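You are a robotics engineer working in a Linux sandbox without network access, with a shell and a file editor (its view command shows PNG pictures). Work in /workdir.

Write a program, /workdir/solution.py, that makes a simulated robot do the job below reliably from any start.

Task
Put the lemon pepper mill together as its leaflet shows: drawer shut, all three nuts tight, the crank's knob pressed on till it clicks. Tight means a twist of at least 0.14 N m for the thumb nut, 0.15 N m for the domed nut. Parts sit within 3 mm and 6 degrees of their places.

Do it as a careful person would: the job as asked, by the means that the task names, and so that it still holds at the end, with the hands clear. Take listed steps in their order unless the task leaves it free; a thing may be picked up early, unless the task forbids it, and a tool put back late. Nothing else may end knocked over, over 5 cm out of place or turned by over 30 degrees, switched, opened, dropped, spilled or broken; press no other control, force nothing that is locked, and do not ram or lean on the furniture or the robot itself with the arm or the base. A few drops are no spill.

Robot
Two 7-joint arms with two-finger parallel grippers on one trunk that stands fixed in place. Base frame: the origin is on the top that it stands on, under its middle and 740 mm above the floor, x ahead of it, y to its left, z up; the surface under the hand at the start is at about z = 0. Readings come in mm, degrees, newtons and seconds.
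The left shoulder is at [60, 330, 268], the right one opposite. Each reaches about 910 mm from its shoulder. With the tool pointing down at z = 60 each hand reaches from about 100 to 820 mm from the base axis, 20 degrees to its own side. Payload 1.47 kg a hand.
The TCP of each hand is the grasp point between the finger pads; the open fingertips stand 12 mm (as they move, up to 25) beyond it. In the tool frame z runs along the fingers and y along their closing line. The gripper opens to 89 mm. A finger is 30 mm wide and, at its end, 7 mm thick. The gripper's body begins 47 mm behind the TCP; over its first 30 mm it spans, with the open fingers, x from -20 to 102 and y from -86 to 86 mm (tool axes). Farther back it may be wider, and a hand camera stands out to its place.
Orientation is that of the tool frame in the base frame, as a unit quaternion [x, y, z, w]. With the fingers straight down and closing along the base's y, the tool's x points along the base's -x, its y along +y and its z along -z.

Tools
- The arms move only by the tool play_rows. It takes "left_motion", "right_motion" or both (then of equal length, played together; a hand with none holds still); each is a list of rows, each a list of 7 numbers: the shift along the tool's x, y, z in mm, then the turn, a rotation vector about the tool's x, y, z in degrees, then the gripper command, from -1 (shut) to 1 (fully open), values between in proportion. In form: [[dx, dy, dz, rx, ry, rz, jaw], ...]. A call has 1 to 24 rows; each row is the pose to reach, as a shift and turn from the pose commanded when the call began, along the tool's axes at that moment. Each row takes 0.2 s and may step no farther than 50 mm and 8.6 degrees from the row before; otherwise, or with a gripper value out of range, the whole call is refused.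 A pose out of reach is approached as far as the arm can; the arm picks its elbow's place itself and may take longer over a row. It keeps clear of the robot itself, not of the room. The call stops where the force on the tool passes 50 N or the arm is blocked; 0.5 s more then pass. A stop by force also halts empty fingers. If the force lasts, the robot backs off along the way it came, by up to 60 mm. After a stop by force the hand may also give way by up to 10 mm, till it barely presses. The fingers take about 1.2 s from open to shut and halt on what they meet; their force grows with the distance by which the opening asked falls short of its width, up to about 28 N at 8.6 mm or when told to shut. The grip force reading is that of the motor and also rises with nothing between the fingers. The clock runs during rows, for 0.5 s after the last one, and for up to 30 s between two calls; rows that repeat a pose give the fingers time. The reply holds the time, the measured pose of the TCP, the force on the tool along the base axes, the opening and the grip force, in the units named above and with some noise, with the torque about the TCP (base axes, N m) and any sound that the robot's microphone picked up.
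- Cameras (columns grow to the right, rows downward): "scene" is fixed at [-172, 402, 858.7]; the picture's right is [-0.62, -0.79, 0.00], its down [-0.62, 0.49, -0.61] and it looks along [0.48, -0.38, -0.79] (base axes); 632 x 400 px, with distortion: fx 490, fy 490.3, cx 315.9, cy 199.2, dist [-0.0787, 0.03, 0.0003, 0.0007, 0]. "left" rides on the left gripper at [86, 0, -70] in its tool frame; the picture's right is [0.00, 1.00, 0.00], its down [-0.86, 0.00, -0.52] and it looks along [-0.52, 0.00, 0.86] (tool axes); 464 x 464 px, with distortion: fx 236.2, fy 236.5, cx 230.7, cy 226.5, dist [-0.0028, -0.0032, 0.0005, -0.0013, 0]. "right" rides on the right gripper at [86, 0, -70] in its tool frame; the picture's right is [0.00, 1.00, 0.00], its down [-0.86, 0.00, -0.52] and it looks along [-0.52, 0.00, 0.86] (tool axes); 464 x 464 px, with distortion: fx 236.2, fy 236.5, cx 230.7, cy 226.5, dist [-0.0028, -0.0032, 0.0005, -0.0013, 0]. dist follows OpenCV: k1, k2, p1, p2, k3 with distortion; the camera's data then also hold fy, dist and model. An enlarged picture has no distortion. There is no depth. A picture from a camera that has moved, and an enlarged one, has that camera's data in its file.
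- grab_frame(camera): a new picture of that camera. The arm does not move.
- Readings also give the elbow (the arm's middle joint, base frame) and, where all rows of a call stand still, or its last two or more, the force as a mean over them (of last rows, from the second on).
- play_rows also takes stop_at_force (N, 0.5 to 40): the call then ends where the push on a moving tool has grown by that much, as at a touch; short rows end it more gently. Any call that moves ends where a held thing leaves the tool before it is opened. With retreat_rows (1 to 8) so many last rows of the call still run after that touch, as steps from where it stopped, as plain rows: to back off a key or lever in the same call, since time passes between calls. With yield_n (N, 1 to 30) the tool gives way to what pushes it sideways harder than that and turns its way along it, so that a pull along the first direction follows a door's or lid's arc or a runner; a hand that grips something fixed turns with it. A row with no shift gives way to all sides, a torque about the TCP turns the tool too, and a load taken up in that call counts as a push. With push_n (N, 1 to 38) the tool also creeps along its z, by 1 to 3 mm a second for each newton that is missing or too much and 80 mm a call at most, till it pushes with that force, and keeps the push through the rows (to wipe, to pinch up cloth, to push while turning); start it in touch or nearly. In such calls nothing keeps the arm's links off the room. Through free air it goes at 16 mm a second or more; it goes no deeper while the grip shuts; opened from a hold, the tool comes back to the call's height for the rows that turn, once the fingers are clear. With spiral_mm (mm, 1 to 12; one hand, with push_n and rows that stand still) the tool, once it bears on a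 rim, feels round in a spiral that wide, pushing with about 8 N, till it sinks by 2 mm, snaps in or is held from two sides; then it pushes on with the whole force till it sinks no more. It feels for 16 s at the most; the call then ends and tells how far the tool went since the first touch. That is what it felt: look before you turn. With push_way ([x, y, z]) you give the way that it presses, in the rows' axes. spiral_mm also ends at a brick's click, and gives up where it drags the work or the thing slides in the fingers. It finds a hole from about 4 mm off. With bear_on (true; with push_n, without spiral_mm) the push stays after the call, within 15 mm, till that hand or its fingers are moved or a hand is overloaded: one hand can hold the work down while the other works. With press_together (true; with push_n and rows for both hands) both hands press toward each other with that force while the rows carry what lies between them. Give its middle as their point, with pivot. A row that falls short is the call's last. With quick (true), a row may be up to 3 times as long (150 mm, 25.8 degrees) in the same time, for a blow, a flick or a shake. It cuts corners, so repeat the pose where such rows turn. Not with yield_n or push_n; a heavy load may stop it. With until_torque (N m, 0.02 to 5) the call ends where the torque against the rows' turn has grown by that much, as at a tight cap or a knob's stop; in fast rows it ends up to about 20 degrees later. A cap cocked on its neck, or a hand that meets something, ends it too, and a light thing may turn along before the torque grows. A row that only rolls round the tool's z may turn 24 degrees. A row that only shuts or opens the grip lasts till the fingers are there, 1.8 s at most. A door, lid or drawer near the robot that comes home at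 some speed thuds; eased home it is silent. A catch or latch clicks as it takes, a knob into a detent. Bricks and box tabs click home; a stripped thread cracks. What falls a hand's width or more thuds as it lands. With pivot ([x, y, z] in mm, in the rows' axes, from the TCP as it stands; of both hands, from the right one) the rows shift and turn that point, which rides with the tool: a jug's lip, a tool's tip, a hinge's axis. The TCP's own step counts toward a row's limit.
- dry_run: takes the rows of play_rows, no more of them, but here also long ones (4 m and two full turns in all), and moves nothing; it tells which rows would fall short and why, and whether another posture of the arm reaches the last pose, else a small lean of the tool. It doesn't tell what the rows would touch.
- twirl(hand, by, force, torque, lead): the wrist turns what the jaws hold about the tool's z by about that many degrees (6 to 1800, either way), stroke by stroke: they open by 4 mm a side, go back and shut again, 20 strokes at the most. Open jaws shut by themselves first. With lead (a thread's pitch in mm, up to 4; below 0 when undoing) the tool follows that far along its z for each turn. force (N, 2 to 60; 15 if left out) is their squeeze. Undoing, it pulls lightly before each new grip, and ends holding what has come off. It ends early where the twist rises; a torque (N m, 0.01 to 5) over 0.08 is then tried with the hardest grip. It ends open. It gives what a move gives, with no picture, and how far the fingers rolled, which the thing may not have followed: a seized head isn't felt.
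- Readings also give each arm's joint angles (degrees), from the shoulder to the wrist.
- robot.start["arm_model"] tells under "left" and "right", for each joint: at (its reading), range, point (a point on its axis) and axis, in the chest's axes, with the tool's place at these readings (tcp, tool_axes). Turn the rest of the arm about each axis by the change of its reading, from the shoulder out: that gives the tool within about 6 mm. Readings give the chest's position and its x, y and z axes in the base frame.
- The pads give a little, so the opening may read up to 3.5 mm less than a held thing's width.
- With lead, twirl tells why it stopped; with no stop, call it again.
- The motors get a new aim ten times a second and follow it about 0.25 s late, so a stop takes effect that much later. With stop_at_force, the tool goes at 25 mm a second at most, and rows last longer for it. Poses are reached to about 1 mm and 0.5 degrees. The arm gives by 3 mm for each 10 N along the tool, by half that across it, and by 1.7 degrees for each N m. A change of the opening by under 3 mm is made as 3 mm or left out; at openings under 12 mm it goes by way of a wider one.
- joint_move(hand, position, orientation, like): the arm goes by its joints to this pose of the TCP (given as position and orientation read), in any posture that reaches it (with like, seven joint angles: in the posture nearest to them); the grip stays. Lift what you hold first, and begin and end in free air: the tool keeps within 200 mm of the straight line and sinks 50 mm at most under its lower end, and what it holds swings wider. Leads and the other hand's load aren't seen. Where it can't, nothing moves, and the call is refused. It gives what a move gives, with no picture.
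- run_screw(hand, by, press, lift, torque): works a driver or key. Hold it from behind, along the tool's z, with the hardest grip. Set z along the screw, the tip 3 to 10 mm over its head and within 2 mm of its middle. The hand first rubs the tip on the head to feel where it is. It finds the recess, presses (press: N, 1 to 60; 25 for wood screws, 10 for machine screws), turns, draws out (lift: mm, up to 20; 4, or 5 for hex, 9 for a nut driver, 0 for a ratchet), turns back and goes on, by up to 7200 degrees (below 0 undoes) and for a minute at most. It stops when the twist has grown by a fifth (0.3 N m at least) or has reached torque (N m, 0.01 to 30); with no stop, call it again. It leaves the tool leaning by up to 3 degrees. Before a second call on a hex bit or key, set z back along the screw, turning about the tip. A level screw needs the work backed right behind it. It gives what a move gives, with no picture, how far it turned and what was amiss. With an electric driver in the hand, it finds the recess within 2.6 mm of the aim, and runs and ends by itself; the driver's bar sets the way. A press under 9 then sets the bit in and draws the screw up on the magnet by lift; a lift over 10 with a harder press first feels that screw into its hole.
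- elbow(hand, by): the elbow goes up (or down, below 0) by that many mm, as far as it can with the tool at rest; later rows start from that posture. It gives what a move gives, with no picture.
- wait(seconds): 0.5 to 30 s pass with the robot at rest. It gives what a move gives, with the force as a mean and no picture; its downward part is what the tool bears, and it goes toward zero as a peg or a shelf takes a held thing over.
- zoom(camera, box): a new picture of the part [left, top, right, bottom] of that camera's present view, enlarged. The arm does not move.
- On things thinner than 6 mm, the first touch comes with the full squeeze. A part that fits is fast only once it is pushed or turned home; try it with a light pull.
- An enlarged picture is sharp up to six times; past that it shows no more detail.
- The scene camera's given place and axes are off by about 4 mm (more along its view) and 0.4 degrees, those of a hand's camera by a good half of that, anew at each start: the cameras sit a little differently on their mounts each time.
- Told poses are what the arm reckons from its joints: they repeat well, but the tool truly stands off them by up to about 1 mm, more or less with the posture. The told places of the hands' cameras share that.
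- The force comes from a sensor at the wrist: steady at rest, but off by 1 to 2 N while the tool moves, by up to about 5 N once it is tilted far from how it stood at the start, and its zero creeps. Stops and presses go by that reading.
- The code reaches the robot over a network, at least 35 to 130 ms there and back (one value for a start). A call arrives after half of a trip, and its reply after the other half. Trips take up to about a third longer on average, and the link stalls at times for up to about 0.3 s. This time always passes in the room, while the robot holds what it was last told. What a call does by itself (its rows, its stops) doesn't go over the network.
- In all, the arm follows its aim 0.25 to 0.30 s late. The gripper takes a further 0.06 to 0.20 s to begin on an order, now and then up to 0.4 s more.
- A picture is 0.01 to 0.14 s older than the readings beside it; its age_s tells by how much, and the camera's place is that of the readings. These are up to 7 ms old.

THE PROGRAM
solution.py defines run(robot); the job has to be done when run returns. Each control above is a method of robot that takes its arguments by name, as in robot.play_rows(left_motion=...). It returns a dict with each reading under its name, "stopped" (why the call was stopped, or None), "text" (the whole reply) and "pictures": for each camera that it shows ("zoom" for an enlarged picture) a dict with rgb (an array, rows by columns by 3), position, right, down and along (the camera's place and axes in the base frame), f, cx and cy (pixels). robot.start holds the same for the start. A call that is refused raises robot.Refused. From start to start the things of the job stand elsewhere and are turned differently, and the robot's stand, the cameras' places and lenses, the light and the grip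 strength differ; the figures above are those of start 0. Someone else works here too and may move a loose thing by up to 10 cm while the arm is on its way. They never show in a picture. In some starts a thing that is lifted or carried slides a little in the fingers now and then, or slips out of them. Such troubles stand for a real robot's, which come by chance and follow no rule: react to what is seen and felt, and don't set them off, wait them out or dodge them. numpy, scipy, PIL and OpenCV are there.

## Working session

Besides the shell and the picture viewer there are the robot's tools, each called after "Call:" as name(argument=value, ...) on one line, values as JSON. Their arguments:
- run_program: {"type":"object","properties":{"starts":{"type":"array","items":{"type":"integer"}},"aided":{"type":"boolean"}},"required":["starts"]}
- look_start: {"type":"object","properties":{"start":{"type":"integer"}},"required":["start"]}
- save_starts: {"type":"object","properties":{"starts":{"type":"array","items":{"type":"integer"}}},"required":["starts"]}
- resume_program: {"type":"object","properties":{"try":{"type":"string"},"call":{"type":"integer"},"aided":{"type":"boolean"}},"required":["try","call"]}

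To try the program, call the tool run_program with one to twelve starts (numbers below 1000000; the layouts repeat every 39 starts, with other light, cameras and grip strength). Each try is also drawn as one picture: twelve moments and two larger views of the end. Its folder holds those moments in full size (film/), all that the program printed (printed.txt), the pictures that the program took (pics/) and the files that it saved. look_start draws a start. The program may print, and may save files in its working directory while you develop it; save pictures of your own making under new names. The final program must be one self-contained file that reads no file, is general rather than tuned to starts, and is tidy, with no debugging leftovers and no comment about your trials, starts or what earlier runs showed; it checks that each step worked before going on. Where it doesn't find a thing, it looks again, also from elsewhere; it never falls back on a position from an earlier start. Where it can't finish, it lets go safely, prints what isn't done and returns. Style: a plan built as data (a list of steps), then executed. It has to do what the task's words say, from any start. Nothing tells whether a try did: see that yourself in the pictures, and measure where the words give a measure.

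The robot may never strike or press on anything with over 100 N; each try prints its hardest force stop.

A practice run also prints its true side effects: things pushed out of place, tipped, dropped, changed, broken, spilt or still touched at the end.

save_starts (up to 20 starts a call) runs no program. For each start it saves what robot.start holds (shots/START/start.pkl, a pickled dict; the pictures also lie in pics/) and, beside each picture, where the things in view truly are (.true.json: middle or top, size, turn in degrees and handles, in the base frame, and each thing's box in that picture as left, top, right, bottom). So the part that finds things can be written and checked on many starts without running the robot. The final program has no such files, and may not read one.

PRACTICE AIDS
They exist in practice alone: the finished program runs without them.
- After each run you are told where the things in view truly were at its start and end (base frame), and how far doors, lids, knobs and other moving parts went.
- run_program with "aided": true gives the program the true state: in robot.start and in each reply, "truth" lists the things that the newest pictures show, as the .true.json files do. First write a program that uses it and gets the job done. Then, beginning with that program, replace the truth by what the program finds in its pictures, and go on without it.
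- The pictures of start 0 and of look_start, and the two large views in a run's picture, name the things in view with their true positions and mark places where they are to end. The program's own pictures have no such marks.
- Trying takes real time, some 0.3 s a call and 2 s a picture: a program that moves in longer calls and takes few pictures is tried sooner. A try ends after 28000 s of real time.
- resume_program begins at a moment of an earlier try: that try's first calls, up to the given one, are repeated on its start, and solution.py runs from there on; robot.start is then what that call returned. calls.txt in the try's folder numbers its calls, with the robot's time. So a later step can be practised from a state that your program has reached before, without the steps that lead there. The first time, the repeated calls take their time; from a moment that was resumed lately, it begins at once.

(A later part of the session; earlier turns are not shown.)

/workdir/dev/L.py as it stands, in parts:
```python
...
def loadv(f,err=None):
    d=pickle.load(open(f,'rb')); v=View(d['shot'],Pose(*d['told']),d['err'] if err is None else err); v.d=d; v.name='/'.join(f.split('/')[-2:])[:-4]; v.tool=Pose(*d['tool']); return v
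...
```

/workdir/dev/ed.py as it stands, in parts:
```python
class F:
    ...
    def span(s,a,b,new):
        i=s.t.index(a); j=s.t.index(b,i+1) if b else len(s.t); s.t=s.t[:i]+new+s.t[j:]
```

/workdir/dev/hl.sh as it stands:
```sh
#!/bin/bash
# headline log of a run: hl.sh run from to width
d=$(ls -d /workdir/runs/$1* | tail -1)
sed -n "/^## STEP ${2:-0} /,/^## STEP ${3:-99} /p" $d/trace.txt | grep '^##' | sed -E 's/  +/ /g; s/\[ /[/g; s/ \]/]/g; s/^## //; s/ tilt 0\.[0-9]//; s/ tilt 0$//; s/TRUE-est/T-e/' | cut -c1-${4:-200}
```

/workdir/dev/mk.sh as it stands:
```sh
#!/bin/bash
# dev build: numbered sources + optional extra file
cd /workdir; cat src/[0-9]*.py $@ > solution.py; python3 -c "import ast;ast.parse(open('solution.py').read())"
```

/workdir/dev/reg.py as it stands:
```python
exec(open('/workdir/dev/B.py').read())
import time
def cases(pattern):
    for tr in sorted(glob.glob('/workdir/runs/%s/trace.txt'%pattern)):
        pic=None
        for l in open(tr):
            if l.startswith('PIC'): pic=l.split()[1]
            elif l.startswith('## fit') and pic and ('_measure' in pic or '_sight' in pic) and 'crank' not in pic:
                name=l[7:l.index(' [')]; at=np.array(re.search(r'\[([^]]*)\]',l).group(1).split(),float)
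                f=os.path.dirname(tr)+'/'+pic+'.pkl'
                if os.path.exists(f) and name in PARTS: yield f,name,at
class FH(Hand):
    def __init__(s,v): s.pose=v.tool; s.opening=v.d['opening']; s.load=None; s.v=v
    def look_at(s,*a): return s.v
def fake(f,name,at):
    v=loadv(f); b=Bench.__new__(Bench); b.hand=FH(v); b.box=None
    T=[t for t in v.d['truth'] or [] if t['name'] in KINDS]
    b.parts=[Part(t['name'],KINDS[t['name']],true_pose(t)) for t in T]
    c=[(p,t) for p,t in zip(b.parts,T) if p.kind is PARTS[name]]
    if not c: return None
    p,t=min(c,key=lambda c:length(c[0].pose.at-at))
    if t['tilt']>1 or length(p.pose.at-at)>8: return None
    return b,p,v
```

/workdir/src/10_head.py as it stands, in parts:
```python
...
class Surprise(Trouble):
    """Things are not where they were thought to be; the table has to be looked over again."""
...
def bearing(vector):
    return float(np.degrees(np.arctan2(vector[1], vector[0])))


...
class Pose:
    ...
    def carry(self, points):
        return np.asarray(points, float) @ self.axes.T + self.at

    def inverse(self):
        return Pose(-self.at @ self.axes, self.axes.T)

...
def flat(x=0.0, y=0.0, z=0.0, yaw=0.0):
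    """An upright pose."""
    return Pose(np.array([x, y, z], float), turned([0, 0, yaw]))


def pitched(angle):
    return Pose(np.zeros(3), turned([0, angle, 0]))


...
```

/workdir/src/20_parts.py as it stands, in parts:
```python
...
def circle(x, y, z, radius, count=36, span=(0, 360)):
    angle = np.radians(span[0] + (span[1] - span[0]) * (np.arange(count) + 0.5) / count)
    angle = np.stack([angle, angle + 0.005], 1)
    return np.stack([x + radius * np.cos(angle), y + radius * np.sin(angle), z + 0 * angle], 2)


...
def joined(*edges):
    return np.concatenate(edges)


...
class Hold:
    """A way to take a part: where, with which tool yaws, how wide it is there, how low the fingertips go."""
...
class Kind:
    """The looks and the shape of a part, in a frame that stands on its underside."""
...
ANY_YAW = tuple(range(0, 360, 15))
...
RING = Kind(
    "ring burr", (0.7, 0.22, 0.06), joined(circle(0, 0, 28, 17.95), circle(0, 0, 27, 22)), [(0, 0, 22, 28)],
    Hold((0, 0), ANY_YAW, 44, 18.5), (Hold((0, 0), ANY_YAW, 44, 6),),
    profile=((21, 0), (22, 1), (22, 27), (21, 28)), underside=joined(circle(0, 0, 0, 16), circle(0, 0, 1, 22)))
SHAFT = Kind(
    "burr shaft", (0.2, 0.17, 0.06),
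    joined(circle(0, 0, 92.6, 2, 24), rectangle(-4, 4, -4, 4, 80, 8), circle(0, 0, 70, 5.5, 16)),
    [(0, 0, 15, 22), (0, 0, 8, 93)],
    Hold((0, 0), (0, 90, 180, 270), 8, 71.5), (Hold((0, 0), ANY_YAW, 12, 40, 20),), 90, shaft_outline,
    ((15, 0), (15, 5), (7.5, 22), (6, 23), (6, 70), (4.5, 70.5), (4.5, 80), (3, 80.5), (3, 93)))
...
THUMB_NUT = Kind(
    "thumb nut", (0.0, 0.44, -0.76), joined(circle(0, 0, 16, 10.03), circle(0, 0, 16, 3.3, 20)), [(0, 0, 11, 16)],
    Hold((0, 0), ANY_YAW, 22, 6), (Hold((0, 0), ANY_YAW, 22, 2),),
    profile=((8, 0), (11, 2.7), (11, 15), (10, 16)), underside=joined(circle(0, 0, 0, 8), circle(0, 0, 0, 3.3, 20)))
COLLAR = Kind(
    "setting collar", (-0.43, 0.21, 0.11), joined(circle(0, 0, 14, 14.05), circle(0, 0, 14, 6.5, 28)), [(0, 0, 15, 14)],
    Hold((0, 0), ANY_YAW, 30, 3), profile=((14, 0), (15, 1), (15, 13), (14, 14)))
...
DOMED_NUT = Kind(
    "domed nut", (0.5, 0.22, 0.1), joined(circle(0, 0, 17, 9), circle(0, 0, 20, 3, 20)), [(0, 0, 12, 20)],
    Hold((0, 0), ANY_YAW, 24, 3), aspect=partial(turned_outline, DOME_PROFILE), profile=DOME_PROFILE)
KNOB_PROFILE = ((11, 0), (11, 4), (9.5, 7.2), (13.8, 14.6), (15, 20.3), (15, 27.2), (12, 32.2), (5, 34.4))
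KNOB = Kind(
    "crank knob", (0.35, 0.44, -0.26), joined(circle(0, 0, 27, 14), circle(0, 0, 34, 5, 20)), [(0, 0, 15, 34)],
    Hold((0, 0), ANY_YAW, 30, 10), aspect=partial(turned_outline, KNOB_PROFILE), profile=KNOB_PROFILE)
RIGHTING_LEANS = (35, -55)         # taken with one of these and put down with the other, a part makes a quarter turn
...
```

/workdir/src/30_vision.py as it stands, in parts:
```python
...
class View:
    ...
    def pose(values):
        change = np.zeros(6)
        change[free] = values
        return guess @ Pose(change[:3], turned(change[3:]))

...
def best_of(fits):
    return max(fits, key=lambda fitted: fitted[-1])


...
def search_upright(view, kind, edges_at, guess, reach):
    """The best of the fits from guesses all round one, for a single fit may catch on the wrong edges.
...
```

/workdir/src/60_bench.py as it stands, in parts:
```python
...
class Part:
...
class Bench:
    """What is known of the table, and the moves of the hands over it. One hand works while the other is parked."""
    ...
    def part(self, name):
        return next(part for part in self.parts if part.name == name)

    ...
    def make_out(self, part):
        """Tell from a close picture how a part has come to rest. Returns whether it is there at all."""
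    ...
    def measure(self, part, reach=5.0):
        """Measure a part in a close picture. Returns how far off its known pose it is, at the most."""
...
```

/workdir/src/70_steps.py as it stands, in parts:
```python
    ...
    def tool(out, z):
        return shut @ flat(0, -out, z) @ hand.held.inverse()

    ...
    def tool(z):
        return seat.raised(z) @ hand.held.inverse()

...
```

View /workdir/dev/m.png

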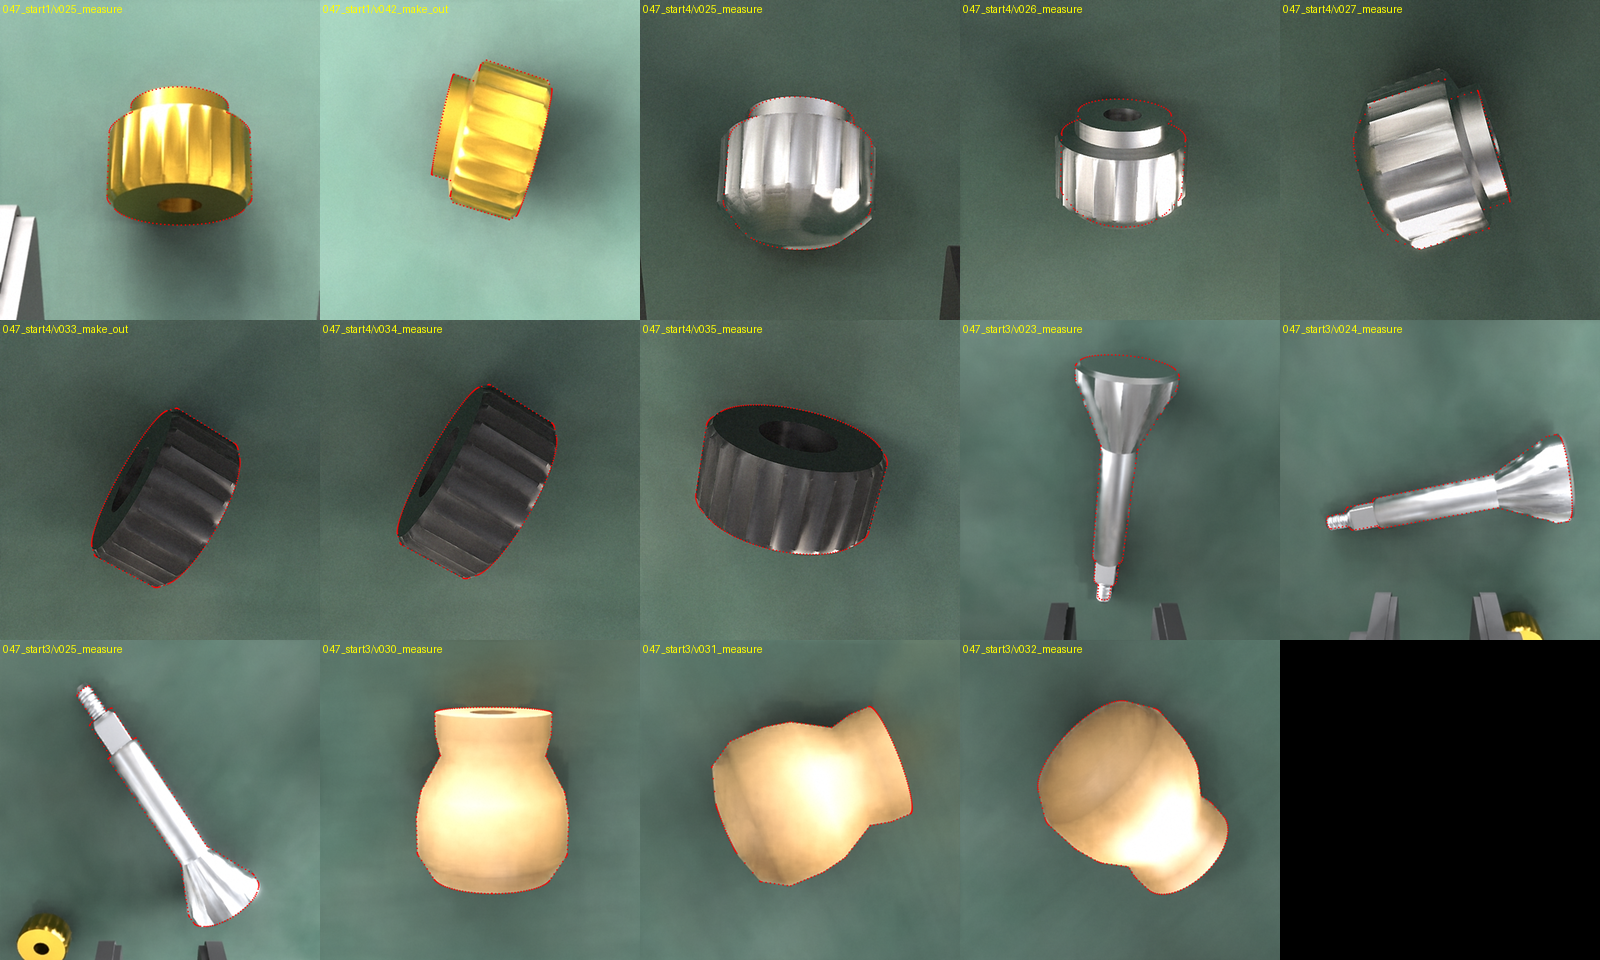

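```bash
cd /workdir && python3 dev/t31.py domed,knob 2>&1 | cut -c1-400; cat > /tmp/e5.py <<'EOF'
import sys; sys.path.insert(0,'dev'); from ed import F
with F('20') as f:
    f.rep("    underside: np.ndarray = None ","    sag: float = 0.0               # how far its top then points below the level\n    underside: np.ndarray = None ")
    f.rep("circle(0, 0, 0, 16), circle(0, 0, 1, 22)","circle(0, 0, 0, 15.5), circle(0, 0, 1, 22)")
    f.rep("((15, 0), (15, 5), (7.5, 22), (6, 23), (6, 70), (4.5, 70.5), (4.5, 80), (3, 80.5), (3, 93)))",
          "profile=((14, 0), (15, 1), (15, 4), (6, 24), (6, 70), (4.7, 70.1), (4.7, 81), (2.7, 81.1), (2.7, 92)), sag=8.2)")
    f.rep("profile=((8, 0), (11, 2.7), (11, 15), (10, 16)), underside=joined(circle(0, 0, 0, 8), circle(0, 0, 0, 3.3, 20)))",
          "profile=((7.6, 0), (7.6, 3.9), (10, 4), (10.8, 4.8), (10.8, 15), (10, 16)),\n    underside=joined(circle(0, 0, 0, 7.6), circle(0, 0, 0, 3.3, 20)))")
    f.rep("((14, 0), (15, 1), (15, 13), (14, 14))","((13.8, 0), (14.8, 1), (14.8, 13), (13.8, 14))")
    f.rep("((8.5, 0), (11.45, 3.4), (11.55, 15), (9.5, 17.3), (5, 19.3))","((8.3, 0), (8.3, 3.9), (11.45, 4), (11.55, 15), (9.5, 17.3), (5, 19.3))")
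    f.rep("((11, 0), (11, 4), (9.5, 7.2), (13.8, 14.6), (15, 20.3), (15, 27.2), (12, 32.2), (5, 34.4))","((11, 0), (11, 4), (10, 8), (14, 15), (15, 20), (15, 27), (12, 32.1), (5, 34.2))")
    f.rep("profile=KNOB_PROFILE)","profile=KNOB_PROFILE, sag=-11)")
    f.rep('''    waist, neck = np.interp([0.5 * height, 0.75 * height], z, radius)
    rest = pitched(90 + bearing([0.7 * height, radius.max() - neck])) @ flat(z=-height / 2)
''','''    waist, rest = np.interp(height / 2, z, radius), pitched(90 + kind.sag) @ flat(z=-height / 2)
''')
    f.rep('''    return replace(kind, edges=rest.carry(kind.underside), other_holds=(replace(kind.hold, tips=8, leans=RIGHTING_LEANS),),
                   rest=rest, righted=lying)''','''    return replace(kind, edges=rest.carry(kind.underside), rest=rest, righted=lying,
                   other_holds=(replace(kind.hold, tips=6, leans=RIGHTING_LEANS[:1]),))''')
with F('60') as f:
    f.rep("part.handled = quality < 0.65","part.handled = quality < 0.58")
    f.rep('''        if quality < 0.55:
            raise Surprise(f"the {part.name} is not where it was")''','''        if quality < (0.45 if part.kind.righted else 0.55):
            raise Surprise(f"the {part.name} is not where it was")''')
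    f.rep('''        self.measure(part, 2.5)
''','''        if part.kind.righted:
            part.pose = hand.pose @ grasp.tool.inverse()
        else:
            self.measure(part, 2.5)
''')
EOF
python3 /tmp/e5.py; python3 dev/t31.py domed,knob 2>&1 | cut -c1-400; cat > dev/t39.py <<'EOF'
exec(open('/workdir/dev/reg.py').read())
def note_fit(*a): pass
OUT=[]
def log(*a): OUT.append(a)
rng=np.random.default_rng(0)
for K,s,ns,at in ((THUMB_NUT,1,[25,42],(163.3,-209.3)),(RING,2,[25],(150,174.3)),(RING,2,[29,45],(150,181.5)),(SHAFT,3,[22,23,24,25,26],(355.5,333.3)),(KNOB,3,[30,31,32,33,49],(527,224.4)),(DOMED_NUT,4,[25,26,27,28,29,52],(240,-181.3)),(COLLAR,4,[33,34,35,36,53],(376.7,-90.7))):
  for n in ns:
    v=loadv(glob.glob('/workdir/runs/047_start%d/v%03d_*'%(s,n))[0]); b=Bench.__new__(Bench); b.hand=FH(v); b.box=None
    p=Part('x',K,flat(*at+rng.uniform(-4,4,2),0,rng.uniform(0,360))); b.parts=[p]
    b.turn_to=lambda *a:None; b.look_from=lambda *a:None; b.hands=[]
    b.make_out(p); print(K.name,n,OUT[-1][2:],p.pose.at[:2]-at,round(p.pose.yaw))
EOF
python3 dev/t39.py
```

```text
domed nut 106 bad 0 med 0.74 q [0.77 0.81 0.86] 0.14s []
crank knob 3 bad 0 med 0.32 q [0.83 0.85 0.93] 0.11s []
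domed nut 106 bad 0 med 0.53 q [0.6  0.65 0.74] 0.11s []
crank knob 3 bad 0 med 0.32 q [0.88 0.88 0.91] 0.11s []
thumb nut 25 (1, array([0.6, 1. , 0.5])) [ 0.1  -0.42] 164
thumb nut 42 (1, array([0.47, 0.99, 0.36])) [-0.03  0.08] 164
ring burr 25 (1, array([0.22, 0.9 , 0.15])) [0.1  0.24] 0
ring burr 29 (2, array([0.29, 0.29, 0.97])) [-0.1   0.03] 1
ring burr 45 (2, array([0.58, 0.27, 1.  ])) [-0.19 -0.26] -97
burr shaft 22 (1, array([0.44, 0.77])) [0.05 0.24] 77
burr shaft 23 (1, array([0.49, 0.72])) [ 0.11 -0.35] 77
burr shaft 24 (1, array([0.56, 0.79])) [ 0.37 -0.49] 77
burr shaft 25 (0, array([0.59, 0.53])) [ 7.88 -3.71] -39
burr shaft 26 (1, array([0.32, 0.64])) [0.1  0.45] 77
crank knob 30 (1, array([0.37, 1.  ])) [ 0.06 -0.1 ] 165
crank knob 31 (1, array([0.28, 1.  ])) [-0.09  0.42] 165
crank knob 32 (1, array([0.36, 1.  ])) [-0.2  0.4] 165
crank knob 33 (1, array([0.43, 1.  ])) [-0.38 -0.05] 165
crank knob 49 (1, array([0.3, 1. ])) [-0.05  0.32] 165
domed nut 25 (1, array([0.7 , 0.85])) [0.18 0.35] -77
domed nut 26 (1, array([0.6 , 0.78])) [0.12 0.21] -76
domed nut 27 (1, array([0.48, 0.79])) [-0.68 -0.08] -76
domed nut 28 (1, array([0.63, 0.91])) [-0.12 -0.69] -76
domed nut 29 (1, array([0.61, 0.83])) [ 0.27 -0.34] -76
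domed nut 52 (1, array([0.47, 0.8 ])) [-0.09 -0.74] -76
setting collar 33 (1, array([0.49, 1.  ])) [0.22 0.97] -61
setting collar 34 (1, array([0.44, 1.  ])) [0.36 0.84] 119
setting collar 35 (1, array([0.5 , 0.99])) [-0.45  0.65] 119
setting collar 36 (1, array([0.44, 0.99])) [-0.12 -0.63] -61
setting collar 53 (1, array([0.33, 0.98])) [ 0.18 -0.65] 118
```

```bash
cd /workdir && for p in "(11.75, 4), (11.6, 15)" "(11.9, 4), (11.6, 15)" "(11.75, 4), (11.45, 15)"; do sed -i -E "s/^DOME_PROFILE = .*/DOME_PROFILE = ((8.3, 0), (8.3, 3.9), $p, (9.5, 17.3), (5, 19.3))/" src/20_parts.py; echo $p; python3 dev/t31.py domed | cut -c1-200; done
```

```text
(11.75, 4), (11.6, 15)
domed nut 106 bad 0 med 0.70 q [0.66 0.72 0.85] 0.11s []
(11.9, 4), (11.6, 15)
domed nut 106 bad 0 med 0.79 q [0.61 0.73 0.87] 0.11s []
(11.75, 4), (11.45, 15)
domed nut 106 bad 0 med 0.73 q [0.7  0.73 0.84] 0.11s []
```

```bash
cd /workdir && cat > /tmp/e6.py <<'EOF'
import sys; sys.path.insert(0,'dev'); from ed import F
with F('20') as f:
    f.span('DOME_PROFILE = ','KNOB_PROFILE = ','''DOMED_NUT = Kind(
    "domed nut", (0.5, 0.22, 0.1), joined(circle(0, 0, 17, 9), circle(0, 0, 20, 3, 20)), [(0, 0, 12, 20)],
    Hold((0, 0), ANY_YAW, 24, 3),
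    aspect=partial(turned_outline, ((8.5, 0), (11.45, 3.4), (11.55, 15), (9.5, 17.3), (5, 19.3))),
    profile=((8.3, 0), (8.3, 3.9), (11.45, 4), (11.55, 15), (9.5, 17.3), (5, 19.3)))
''')
with F('60') as f:
    f.rep('''                pose, quality = search_upright(view, kind, edges_at, spot.pose @ flat(yaw=yaw), 9.0)
                fits.append((kind, pose, quality + 0.08 * (kind is upright)))
''','''                fits += [(kind, *search_upright(view, kind, edges_at, spot.pose @ flat(yaw=yaw), reach)) for reach in (5, 10)]
            if best_of(fits)[2] > 0.72:
                break
''')
    f.rep("np.array([max(q for k, _, q in fits if k is kind) for","np.array([max([0] + [q for k, _, q in fits if k is kind]) for")
EOF
python3 /tmp/e6.py; python3 dev/t39.py | cut -c1-70 | paste - - ; dev/mk.sh
```

```text
thumb nut 25 (1, array([0.52, 1.  , 0.  ])) [ 0.1  -0.42] 164	thumb nut 42 (1, array([0.39, 1.  , 0.  ])) [-0.03  0.09] 164
ring burr 25 (1, array([0.14, 0.9 , 0.  ])) [0.1  0.24] 0	ring burr 29 (2, array([0.47, 0.29, 0.97])) [-0.1   0.04] 1
ring burr 45 (2, array([0.5 , 0.26, 1.  ])) [-0.19 -0.26] -97	burr shaft 22 (1, array([0.41, 0.78])) [0.04 0.24] 77
burr shaft 23 (1, array([0.46, 0.74])) [ 0.11 -0.35] 77	burr shaft 24 (1, array([0.46, 0.8 ])) [ 0.37 -0.49] 77
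burr shaft 25 (1, array([0.51, 0.54])) [0.46 0.59] 77	burr shaft 26 (1, array([0.23, 0.65])) [0.1  0.46] 77
crank knob 30 (1, array([0.31, 1.  ])) [ 0.06 -0.11] 165	crank knob 31 (1, array([0.21, 1.  ])) [-0.09  0.42] 165
crank knob 32 (1, array([0.31, 1.  ])) [-0.2  0.4] 165	crank knob 33 (1, array([0.35, 1.  ])) [-0.38 -0.05] 165
crank knob 49 (1, array([0.22, 1.  ])) [-0.05  0.32] 165	domed nut 25 (1, array([0.58, 0.91])) [-0.09  0.29] -74
domed nut 26 (1, array([0.57, 0.78])) [0.12 0.21] -76	domed nut 27 (1, array([0.41, 0.8 ])) [-0.69 -0.09] -76
domed nut 28 (1, array([0.5 , 0.89])) [-0.11 -0.69] -76	domed nut 29 (1, array([0.47, 0.83])) [ 0.28 -0.34] -76
domed nut 52 (1, array([0.44, 0.8 ])) [-0.04 -0.73] -76	setting collar 33 (1, array([0.41, 1.  ])) [0.23 0.98] -61
setting collar 34 (1, array([0.36, 1.  ])) [0.36 0.84] 119	setting collar 35 (1, array([0.41, 0.99])) [-0.45  0.65] 119
setting collar 36 (1, array([0.38, 0.99])) [-0.09 -0.61] -61	setting collar 53 (1, array([0.3 , 0.98])) [ 0.18 -0.65] 118
```

Call:
run_program(starts=[1,2,3,4], aided=true)

```text
start 1: the program ran to its end; ended at 1525 s after 1013 calls; force stops 0; side effects: none; picture: runs/048_start1/film.png
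truly, at the start (base frame, mm): mill box middle [372.0, 94.0, 44.0], turned -115.0 degrees; mill drawer middle [404.0, 297.0, 20.0], turned 95.0 degrees; ring burr middle [224.0, -35.0, 14.0], turned 55.0 degrees; burr shaft middle [274.0, 230.0, 46.0], turned -117.0 degrees; copper hopper middle [293.0, 400.0, 18.0], turned 12.0 degrees; setting collar middle [297.0, -180.0, 7.0], turned 90.0 degrees; crank middle [404.0, -64.0, 12.0], turned -87.0 degrees; thumb nut middle [293.0, -124.0, 8.0], turned 13.0 degrees; thumb nut middle [130.0, -246.0, 8.0], turned -83.0 degrees; domed nut middle [431.0, -150.0, 10.0], turned -21.0 degrees; crank knob middle [303.0, -41.0, 17.0], turned 77.0 degrees; leaflet middle [581.0, 116.0, 133.0], turned -92.0 degrees; juice glass middle [350.0, -310.0, 31.0], turned -90.0 degrees; large cone middle [260.0, -360.0, 28.0], turned -90.0 degrees
truly, at the end (base frame, mm): mill box middle [372.0, 94.0, 44.0], turned -115.0 degrees; mill drawer middle [356.0, 102.0, 28.0], turned -115.0 degrees; ring burr middle [224.0, -35.0, 14.0], turned 55.0 degrees; burr shaft middle [274.0, 230.0, 46.0], turned -117.0 degrees; copper hopper middle [293.0, 400.0, 18.0], turned 12.0 degrees; setting collar middle [297.0, -180.0, 7.0], turned 90.0 degrees; crank middle [404.0, -64.0, 12.0], turned -87.0 degrees; thumb nut middle [293.0, -124.0, 8.0], turned 13.0 degrees; thumb nut middle [130.0, -246.0, 8.0], turned -83.0 degrees; domed nut middle [431.0, -150.0, 10.0], turned -21.0 degrees; crank knob middle [303.0, -41.0, 17.0], turned 77.0 degrees
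Trying to slide the drawer in: the drawer does not go into the box's mouth.
Trying to slide the drawer in: the drawer is not where it was.
Trying to slide the drawer in: the drawer is not where it was.
Trying to set the ring burr in: the ring burr is not where it was.
Trying to set the ring burr in: the ring burr is not where it was.
Trying to set the ring burr in: the ring burr is not where it was.
Trying to set the ring burr in: the ring burr is not where it was.
Trying to set the ring burr in: the ring burr is not where it was.
Trying to set the ring burr in: the ring burr is not where it was.
Trying to set the ring burr in: the ring burr is not where it was.
Trying to set the ring burr in: the ring burr is not where it was.
Not done: set the ring burr in; set the shaft in; set the hopper on; set the first thumb nut on; tighten the first thumb nut; set the second thumb nut on; tighten the second thumb nut; set the collar on; set the crank on; set the domed nut on; tighten the domed nut; turn the crank along the box; set the knob on; press the knob on; true the crank.

start 2: the program ran to its end; ended at 1813 s after 1326 calls; force stops 0; side effects: none; picture: runs/048_start2/film.png
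truly, at the start (base frame, mm): mill box middle [361.0, 25.0, 44.0], turned -62.0 degrees; mill drawer middle [307.0, 224.0, 20.0], turned -6.0 degrees; ring burr middle [226.0, 218.0, 14.0], turned 94.0 degrees; burr shaft middle [194.0, 299.0, 46.0], turned -60.0 degrees; copper hopper middle [433.0, 210.0, 18.0], turned -95.0 degrees; setting collar middle [478.0, -230.0, 7.0], turned 14.0 degrees; crank middle [172.0, -187.0, 12.0], turned -127.0 degrees; thumb nut middle [172.0, 76.0, 8.0], turned 175.0 degrees; thumb nut middle [363.0, -101.0, 8.0], turned 125.0 degrees; domed nut middle [112.0, 22.0, 10.0], turned 125.0 degrees; crank knob middle [238.0, -69.0, 17.0], turned 146.0 degrees; leaflet middle [606.0, 69.0, 133.0], turned -93.0 degrees; juice glass middle [350.0, -360.0, 31.0], turned -90.0 degrees
truly, at the end (base frame, mm): mill box middle [365.0, 27.0, 44.0], turned -62.0 degrees; mill drawer middle [349.0, 18.0, 28.0], turned -62.0 degrees; ring burr middle [365.0, 26.0, 70.0], turned 146.0 degrees; burr shaft middle [365.0, 26.0, 102.0], turned -74.0 degrees; copper hopper middle [365.0, 26.0, 92.0], turned -62.0 degrees; setting collar middle [365.0, 26.0, 117.0], turned 72.0 degrees; crank middle [383.0, -5.0, 137.0], turned -60.0 degrees; thumb nut middle [336.0, 81.0, 86.0], turned -175.0 degrees; thumb nut middle [394.0, -28.0, 86.0], turned -68.0 degrees; domed nut middle [365.0, 26.0, 147.0], turned -60.0 degrees; crank knob middle [402.0, -37.0, 151.0], turned 157.0 degrees; juice glass middle [350.0, -360.0, 31.0], turned -90.0 degrees; spouted juice bowl middle [388.0, -475.0, 20.0], turned -90.0 degrees; juicer base middle [331.0, -625.0, 54.0], turned -90.0 degrees; large cone middle [260.0, -410.0, 28.0], turned -90.0 degrees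; drip coaster middle [240.0, -500.0, 8.0], turned -90.0 degrees
Trying to slide the drawer in: the drawer does not go into the box's mouth.
Trying to slide the drawer in: the drawer does not go into the box's mouth.
Trying to slide the drawer in: the drawer does not go into the box's mouth.
Trying to set the ring burr in: the ring burr is not where it was.

start 3: the program ran to its end; ended at 1610 s after 1174 calls; force stops 0; side effects: none; picture: runs/048_start3/film.png
truly, at the start (base frame, mm): mill box middle [248.0, 512.0, 44.0], turned 71.0 degrees; mill drawer middle [250.0, 743.0, 20.0], turned 69.0 degrees; ring burr middle [142.0, 654.0, 14.0], turned -119.0 degrees; burr shaft middle [356.0, 381.0, 46.0], turned 156.0 degrees; copper hopper middle [407.0, 611.0, 18.0], turned -72.0 degrees; setting collar middle [439.0, 288.0, 7.0], turned -158.0 degrees; crank middle [428.0, 454.0, 12.0], turned 59.0 degrees; thumb nut middle [277.0, 331.0, 8.0], turned -153.0 degrees; thumb nut middle [374.0, 166.0, 8.0], turned -17.0 degrees; domed nut middle [294.0, 240.0, 10.0], turned -150.0 degrees; crank knob middle [504.0, 288.0, 17.0], turned 153.0 degrees; juice glass middle [350.0, 90.0, 31.0], turned -90.0 degrees; spouted juice bowl middle [388.0, -25.0, 20.0], turned -90.0 degrees; leaflet middle [597.0, 564.0, 133.0], turned -92.0 degrees; leaflet middle [609.0, -175.0, 133.0], turned -90.0 degrees; juicer base middle [331.0, -175.0, 54.0], turned -90.0 degrees
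truly, at the end (base frame, mm): mill box middle [277.0, 482.0, 44.0], turned 100.0 degrees; mill drawer middle [295.0, 485.0, 28.0], turned 100.0 degrees; ring burr middle [278.0, 481.0, 70.0], turned -155.0 degrees; burr shaft middle [278.0, 482.0, 102.0], turned -3.0 degrees; copper hopper middle [278.0, 482.0, 92.0], turned -81.0 degrees; setting collar middle [277.0, 482.0, 117.0], turned -119.0 degrees; crank middle [271.0, 517.0, 137.0], turned 101.0 degrees; thumb nut middle [287.0, 420.0, 86.0], turned -58.0 degrees; thumb nut middle [267.0, 543.0, 86.0], turned 140.0 degrees; domed nut middle [277.0, 483.0, 147.0], turned -125.0 degrees; crank knob middle [264.0, 554.0, 150.0], turned -91.0 degrees; leaflet middle [597.0, 564.0, 133.0], turned -92.0 degrees
Trying to slide the drawer in: the drawer is not where it was.

start 4: the program ran to its end; ended at 1374 s after 910 calls; force stops 0; side effects: none; picture: runs/048_start4/film.png
truly, at the start (base frame, mm): mill box middle [364.0, 93.0, 44.0], turned 72.0 degrees; mill drawer middle [78.0, 195.0, 20.0], turned -60.0 degrees; ring burr middle [155.0, 73.0, 14.0], turned -42.0 degrees; burr shaft middle [418.0, 250.0, 46.0], turned -1.0 degrees; copper hopper middle [366.0, 353.0, 18.0], turned 24.0 degrees; setting collar middle [387.0, -39.0, 7.0], turned -1.0 degrees; crank middle [280.0, -44.0, 12.0], turned -162.0 degrees; thumb nut middle [213.0, -293.0, 8.0], turned 67.0 degrees; thumb nut middle [415.0, -163.0, 8.0], turned 78.0 degrees; domed nut middle [220.0, -190.0, 10.0], turned -16.0 degrees; crank knob middle [348.0, -178.0, 17.0], turned -70.0 degrees; leaflet middle [559.0, 50.0, 133.0], turned -90.0 degrees; juice glass middle [300.0, -360.0, 31.0], turned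 -90.0 degrees
truly, at the end (base frame, mm): mill box middle [334.0, 63.0, 44.0], turned 27.0 degrees; mill drawer middle [450.0, -284.0, 20.0], turned 87.0 degrees; ring burr middle [155.0, 73.0, 14.0], turned -42.0 degrees; burr shaft middle [418.0, 250.0, 46.0], turned -1.0 degrees; copper hopper middle [366.0, 353.0, 18.0], turned 24.0 degrees; setting collar middle [387.0, -39.0, 7.0], turned -1.0 degrees; crank middle [280.0, -44.0, 12.0], turned -162.0 degrees; thumb nut middle [213.0, -293.0, 8.0], turned 67.0 degrees; thumb nut middle [415.0, -163.0, 8.0], turned 78.0 degrees; domed nut middle [220.0, -190.0, 10.0], turned -16.0 degrees; crank knob middle [348.0, -178.0, 17.0], turned -70.0 degrees; spouted juice bowl middle [338.0, -475.0, 20.0], turned -90.0 degrees; juice glass middle [300.0, -360.0, 31.0], turned -90.0 degrees; juicer base middle [281.0, -625.0, 54.0], turned -90.0 degrees; leaflet middle [559.0, -625.0, 133.0], turned -90.0 degrees; large cone middle [210.0, -410.0, 28.0], turned -90.0 degrees
Trying to slide the drawer in: the drawer is not where it was.
Trying to slide the drawer in: the drawer is not where it was.
Trying to slide the drawer in: something is in the way before the box.
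Trying to slide the drawer in: something is in the way before the box.
Trying to slide the drawer in: something is in the way before the box.
Trying to slide the drawer in: something is in the way before the box.
Trying to slide the drawer in: something is in the way before the box.
Trying to slide the drawer in: something is in the way before the box.
Not done: slide the drawer in; push the drawer shut; set the ring burr in; set the shaft in; set the hopper on; set the first thumb nut on; tighten the first thumb nut; set the second thumb nut on; tighten the second thumb nut; set the collar on; set the crank on; set the domed nut on; tighten the domed nut; turn the crank along the box; set the knob on; press the knob on; true the crank.
```

```bash
cd /workdir; dev/hl.sh 048_start1 1 99 170 | grep -v "^find" | head -60; echo =====; dev/hl.sh 048_start4 1 99 170 | grep -v "^find" | head -50
```

```text
STEP 1 slide the drawer in t: 167.4 cpu 11
site [371.89 93.15 0.] yaw -114.4 from [371.89 93.15 0.] yaw -114.4 tilt 0.0 90 []
take drawer right (0, 42) lean -15 cost 3.3
fit drawer [433.09 299.1 0.] yaw 95.8 q 0.80 n 150 moved [-0.26 -1.67 0.] 0.4 T-e [-0.2 0.43 0.] dyaw -0.8
fit drawer [432.83 299.27 0.] yaw 95.8 q 0.74 n 114 moved [-0.25 0.17 0.] 0.0 T-e [-0.94 0.26 0.] dyaw -0.8
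fit drawer [404.74 330.16 0.] yaw 126.1 q 0.85 n 150 moved [-0.26 0.16 0.] 0.3 T-e [0.72 0.88 0.] dyaw -0.1
take drawer left (0, 19) lean 0 cost 3.0
fit drawer [405.25 331.25 0.] yaw 125.7 q 0.78 n 138 moved [0.51 1.09 0.] -0.4 T-e [0.21 -0.21 0.] dyaw 0.3
fit drawer [403.99 330.7 0.] yaw 125.6 q 0.65 n 138 moved [-1.26 -0.55 0.] -0.1 T-e [0.47 0.35 0.] dyaw 0.4
fit box [371.74 94.54 0.] yaw -114.7 q 0.99 n 107 moved [-0.16 1.39 0.] -0.3 T-e [0.26 -0.54 0.] dyaw -0.3
fit drawer [241.59 152.21 117.59] yaw -114.3 q 0.57 n 138 moved [0.38 0.13 -0.] -0.2 T-e [-0.08 0.58 -0.59] dyaw 0.3
TROUBLE slide the drawer in the drawer does not go into the box's mouth
fit drawer [119.15 -119.68 0.] yaw -114.7 q 0.72 n 138 moved [-0.85 0.32 0.] -0.1 T-e [0.57 -0.06 0.] dyaw -0.3
site [371.74 94.54 0.] yaw -114.7 from [371.74 94.54 0.] yaw -114.7 tilt 0.0 90 []
take drawer left (0, 19) lean 0 cost 1.5
fit drawer [119.53 -119.62 0.] yaw -114.7 q 0.75 n 138 moved [0.38 0.07 0.] 0.0 T-e [0.19 -0.13 0.] dyaw -0.3
fit drawer [119.71 -120.19 0.] yaw -114.7 q 0.50 n 138 moved [0.18 -0.57 0.] 0.0 T-e [0.01 0.45 0.] dyaw -0.3
TROUBLE slide the drawer in the drawer is not where it was
fit box [371.93 94.27 0.] yaw -114.7 q 0.99 n 136 moved [0.2 -0.27 0.] -0.0 T-e [0.07 -0.27 0.] dyaw -0.3
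made out drawer 0 [0.89]
fit drawer [118.68 -119.76 0.] yaw -114.2 q 0.89 n 137 moved [0. 0. 0.] 0.0 T-e [1.04 0.02 0.] dyaw -0.8
site [371.93 94.27 0.] yaw -114.7 from [371.93 94.27 0.] yaw -114.7 tilt 0.0 90 []
take drawer left (0, 19) lean 0 cost 1.5
fit drawer [119.23 -119.36 0.] yaw -114.7 q 0.75 n 138 moved [0.56 0.4 0.] -0.5 T-e [0.48 -0.38 0.] dyaw -0.3
fit drawer [119.72 -120.86 0.] yaw -114.7 q 0.49 n 138 moved [0.48 -1.5 0.] -0.0 T-e [-0. 1.11 0.] dyaw -0.3
TROUBLE slide the drawer in the drawer is not where it was
fit box [372. 94.19 0.] yaw -114.7 q 0.99 n 136 moved [0.07 -0.08 0.] -0.0 T-e [-0. -0.19 0.] dyaw -0.3
made out drawer 0 [0.89]
fit drawer [118.79 -119.83 0.] yaw -114.2 q 0.89 n 137 moved [0. 0. 0.] 0.0 T-e [0.92 0.09 0.] dyaw -0.8
site [372. 94.19 0.] yaw -114.7 from [372. 94.19 0.] yaw -114.7 tilt 0.0 90 []
take drawer left (0, 19) lean 0 cost 1.5
fit drawer [119.35 -120.06 0.] yaw -114.6 q 0.69 n 138 moved [0.56 -0.23 0.] -0.4 T-e [0.36 0.32 0.] dyaw -0.4
fit drawer [119.32 -120.28 0.] yaw -114.6 q 0.59 n 138 moved [-0.04 -0.21 0.] -0.0 T-e [0.19 0.07 0.] dyaw 0.6
fit box [371.8 94.52 0.] yaw -114.7 q 0.98 n 110 moved [-0.2 0.33 0.] 0.0 T-e [0.2 -0.52 0.] dyaw -0.3
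SLID [0.66 -0.42 2.08] [-0. -2.67 -1.13]
fit drawer [241.98 154.42 117.24] yaw -114.7 tilt 2.6 q 0.62 n 138 moved [-0.48 0.29 -0.81] -0.0 T-e [0.73 -0.17 -3.24] dyaw -0.3 tilt 3
STEP 2 push the drawer shut t: 587.8 cpu 41
fit box [371.96 93.98 0.] yaw -114.7 q 0.98 n 136 moved [0.16 -0.54 0.] -0.0 T-e [0.04 0.02 0.] dyaw -0.3
drawer out -1.9903216691290595 True
STEP 3 set the ring burr in t: 609.0 cpu 41
take ring burr left (0, 0) lean 0 cost 1.4
fit ring burr [224.24 -35.14 0.] yaw 0.0 q 0.32 n 72 moved [2.12 0.15 0.] 0.0 T-e [-0.24 0.14 0.] dyaw 0.0
TROUBLE set the ring burr in the ring burr is not where it was
fit box [372.1 94.49 0.] yaw -114.7 q 0.99 n 136 moved [0.14 0.51 0.] -0.0 T-e [-0.1 -0.49 0.] dyaw -0.3
made out ring burr 0 [0.78 0. 0.]
fit ring burr [223.82 -34.89 0.] yaw 0.0 q 0.78 n 72 moved [0. 0. 0.] 0.0 T-e [0.18 -0.11 0.] dyaw 0.0
take ring burr left (0, 0) lean 0 cost 1.4
fit ring burr [224.02 -35.07 0.] yaw 0.0 q 0.32 n 72 moved [0.2 -0.18 0.] 0.0 T-e [-0.02 0.07 0.] dyaw 0.0
TROUBLE set the ring burr in the ring burr is not where it was
fit box [371.82 94.2 0.] yaw -114.7 q 0.99 n 136 moved [-0.28 -0.29 0.] 0.0 T-e [0.18 -0.2 0.] dyaw -0.3
made out ring burr 0 [0.72 0. 0.]
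fit ring burr [223.68 -34.77 0.] yaw 0.0 q 0.72 n 72 moved [0. 0. 0.] 0.0 T-e [0.32 -0.23 0.] dyaw 0.0
take ring burr left (0, 0) lean 0 cost 1.4
fit ring burr [223.92 -34.86 0.] yaw 0.0 q 0.32 n 72 moved [0.24 -0.09 0.] 0.0 T-e [0.08 -0.14 0.] dyaw 0.0
TROUBLE set the ring burr in the ring burr is not where it was
fit box [371.94 94.14 0.] yaw -114.7 q 0.99 n 136 moved [0.12 -0.06 0.] -0.0 T-e [0.06 -0.14 0.] dyaw -0.3
made out ring burr 2 [0.54 0.33 0.65]
fit ring burr [223.82 -34.55 0.] yaw 0.0 q 0.65 n 72 moved [0. 0. 0.] 0.0 
take ring burr left (0, 0) lean 35 cost 5.3
fit ring burr [226.44 -33.26 0.] yaw 0.0 q 0.44 n 72 moved [2.63 1.29 0.] 0.0 
=====
STEP 1 slide the drawer in t: 171.0 cpu 11
site [334.47 62.89 0.] yaw 26.9 from [364.47 92.89 0.] yaw 71.9 tilt 0.0 90 []
take box right (0, 36) lean 0 cost 1.3
fit box [364.3 93.06 0.] yaw 71.9 q 0.91 n 111 moved [-0.18 0.18 0.] 0.0 T-e [-0.3 -0.06 0.] dyaw 0.1
fit box [364.41 93.06 0.] yaw 71.9 q 0.95 n 83 moved [0.11 -0. 0.] 0.0 T-e [-0.41 -0.06 0.] dyaw 0.1
fit box [334.3 63.51 0.] yaw 27.1 q 1.00 n 111 moved [-0.18 0.62 0.] 0.2 T-e [-0.3 -0.51 0.] dyaw -0.1
take drawer right (0, 19) lean 0 cost 2.8
fit drawer [63.54 174.73 0.] yaw -43.1 q 0.04 n 138 moved [9.12 -5.98 0.] 16.3 T-e [-94.83 9.02 0.] dyaw -21.9
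TROUBLE slide the drawer in the drawer is not where it was
fit box [334.41 63.62 0.] yaw 27.1 q 0.99 n 136 moved [0.11 0.11 0.] 0.0 T-e [-0.41 -0.62 0.] dyaw -0.1
made out drawer 0 [0.85]
fit drawer [36.63 215.71 0.] yaw 114.6 q 0.85 n 137 moved [0. 0. 0.] 0.0 T-e [-67.91 -31.97 0.] dyaw -179.6
site [334.41 63.62 0.] yaw 27.1 from [334.41 63.62 0.] yaw 27.1 tilt 0.0 90 []
DRY right 10 [19.35 207.81 29.68] yaw -155.4 stretch 463 roll 70 right hand would fall short: row 2, 3, 4, 5, 6, 7, 8, 9, 10 (row 2: the arm would meet the other arm; sho
DRY right 5 [19.35 207.81 29.68] yaw 24.6 stretch 463 roll -110 right hand would fall short: row 4, 5 (row 4: the arm would meet the robot's body; short by 108.0 mm and 2
DRY right 10 [-1.57 198.24 29.68] yaw -155.4 stretch 456 roll 72 right hand would fall short: row 2, 3, 4, 5, 6, 7, 8, 9, 10 (row 2: the arm would meet the other arm; sho
DRY right 6 [-37.49 181.81 42.83] yaw -65.4 stretch 446 roll -14 right hand would fall short: row 2, 3, 4, 5 (row 2: the arm would meet the other arm; short by 52.0 mm an
DRY right 5 [-1.57 198.24 29.68] yaw 24.6 stretch 456 roll -108 right hand would fall short: row 4, 5 (row 4: the arm would meet the robot's body; short by 118.0 mm and 2
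DRY right 10 [-21.58 189.09 29.68] yaw -155.4 stretch 450 roll 74 right hand would fall short: row 2, 3, 4, 5, 6, 7, 8, 9, 10 (row 2: the arm would meet the other arm; sh
DRY right 5 [-21.58 189.09 29.68] yaw 24.6 stretch 450 roll -106 right hand would fall short: row 4, 5 (row 4: the arm would meet the robot's body; short by 126.0 mm and 
DRY right 10 [-1.4 198.32 30.5] yaw -155.4 tilt 15.0 stretch 440 roll 79 right hand would fall short: row 2, 3, 4, 5, 6, 7, 8, 9, 10 (row 2: the arm would meet the other 
take drawer right (0, 42) lean 15 cost 3.6
fit drawer [36.6 215.53 0.] yaw 114.6 q 0.74 n 138 moved [-0.02 -0.19 0.] 0.0 T-e [-67.88 -31.78 0.] dyaw -179.6
fit drawer [36.87 215.02 0.] yaw 114.5 q 0.50 n 136 moved [0.27 -0.5 0.] -0.1 T-e [-67.15 -31.28 0.] dyaw -179.5
TROUBLE slide the drawer in the drawer is not where it was
fit box [334.51 63.29 0.] yaw 27.0 q 0.99 n 136 moved [0.11 -0.33 0.] -0.1 T-e [-0.51 -0.29 0.] dyaw -0.0
made out drawer 0 [0.86]
fit drawer [-31.51 183.77 0.] yaw -65.4 q 0.86 n 137 moved [0. 0. 0.] 0.0 T-e [1.22 -0.03 0.] dyaw 0.4
site [334.51 63.29 0.] yaw 27.0 from [334.51 63.29 0.] yaw 27.0 tilt 0.0 90 []
DRY right 9 [-14.23 191.67 29.68] yaw 24.6 stretch 451 roll -106 right hand would fall short: row 3, 4, 5, 6, 7, 8, 9 (row 3: the arm would meet the other arm; short by 9
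DRY right 6 [-14.23 191.67 29.68] yaw -155.4 stretch 451 roll 74 right hand would fall short: row 5, 6 (row 5: the arm would meet the robot's body; short by 106.0 mm and 
DRY right 6 [6.69 201.23 29.68] yaw -155.4 stretch 458 roll 71 right hand would fall short: row 5, 6 (row 5: the arm would meet the robot's body; short by 108.0 mm and 1.
DRY right 9 [6.69 201.23 29.68] yaw 24.6 stretch 458 roll -109 right hand would fall short: row 3, 4, 5, 6, 7, 8, 9 (row 3: the arm would meet the other arm; short by 29.
take drawer right (25.8, 42) lean 0 cost 3.1
fit drawer [-30.48 184.21 0.] yaw -65.2 q 0.85 n 122 moved [1.02 0.44 0.] 0.2 T-e [0.2 -0.47 0.] dyaw 0.2
fit drawer [-30.93 184.59 0.] yaw -65.2 q 0.82 n 119 moved [-0.44 0.38 0.] 0.1 T-e [-0.35 -0.85 0.] dyaw 0.2
fit drawer [164.61 195.27 0.] yaw -65.2 q 0.85 n 124 moved [-0.39 0.27 0.] -0.0 T-e [0.11 -0.53 0.] dyaw 0.2
take drawer right (0, 19) lean 0 cost 1.4
fit drawer [164.55 195.59 0.] yaw -65.3 q 0.80 n 138 moved [-0.06 0.32 0.] -0.1 T-e [0.17 -0.85 0.] dyaw 0.3
fit drawer [165. 195.61 0.] yaw -65.1 q 0.68 n 138 moved [0.45 0.02 0.] 0.2 T-e [-0.29 -0.87 0.] dyaw 0.1
fit box [334.59 62.98 0.] yaw 27.1 q 1.00 n 108 moved [0.08 -0.32 0.] 0.1 T-e [-0.59 0.02 0.] dyaw -0.1
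fit drawer [400.14 -64.78 118.31] yaw 27.2 q 0.66 n 138 moved [0.14 -0. 0.] -0.1 T-e [0.02 -0.06 -0.31] dyaw -0.2
TROUBLE slide the drawer in something is in the way before the box
fit drawer [450.04 -315.4 0.] yaw 56.9 q 0.81 n 138 moved [0.04 -0.4 0.] -0.3 T-e [0.28 -0.39 0.] dyaw 0.1
fit box [334.54 63.38 0.] yaw 27.1 q 1.00 n 136 moved [-0.05 0.4 0.] -0.0 T-e [-0.54 -0.38 0.] dyaw -0.1
site [334.54 63.38 0.] yaw 27.1 from [334.54 63.38 0.] yaw 27.1 tilt 0.0 90 []
take drawer right (0, 19) lean 0 cost 1.4
fit drawer [451.34 -315.85 0.] yaw 56.9 q 0.89 n 166 moved [1.56 -0.33 0.] 0.0 T-e [-1.02 0.05 0.] dyaw 0.1
fit drawer [451.19 -315.74 0.] yaw 56.8 q 0.68 n 120 moved [-0.15 0.11 0.] -0.2 T-e [-0.87 0.94 0.] dyaw 0.2
fit box [334.38 63.45 0.] yaw 27.1 q 0.99 n 130 moved [-0.17 0.07 0.] -0.0 T-e [-0.38 -0.45 0.] dyaw -0.1
```

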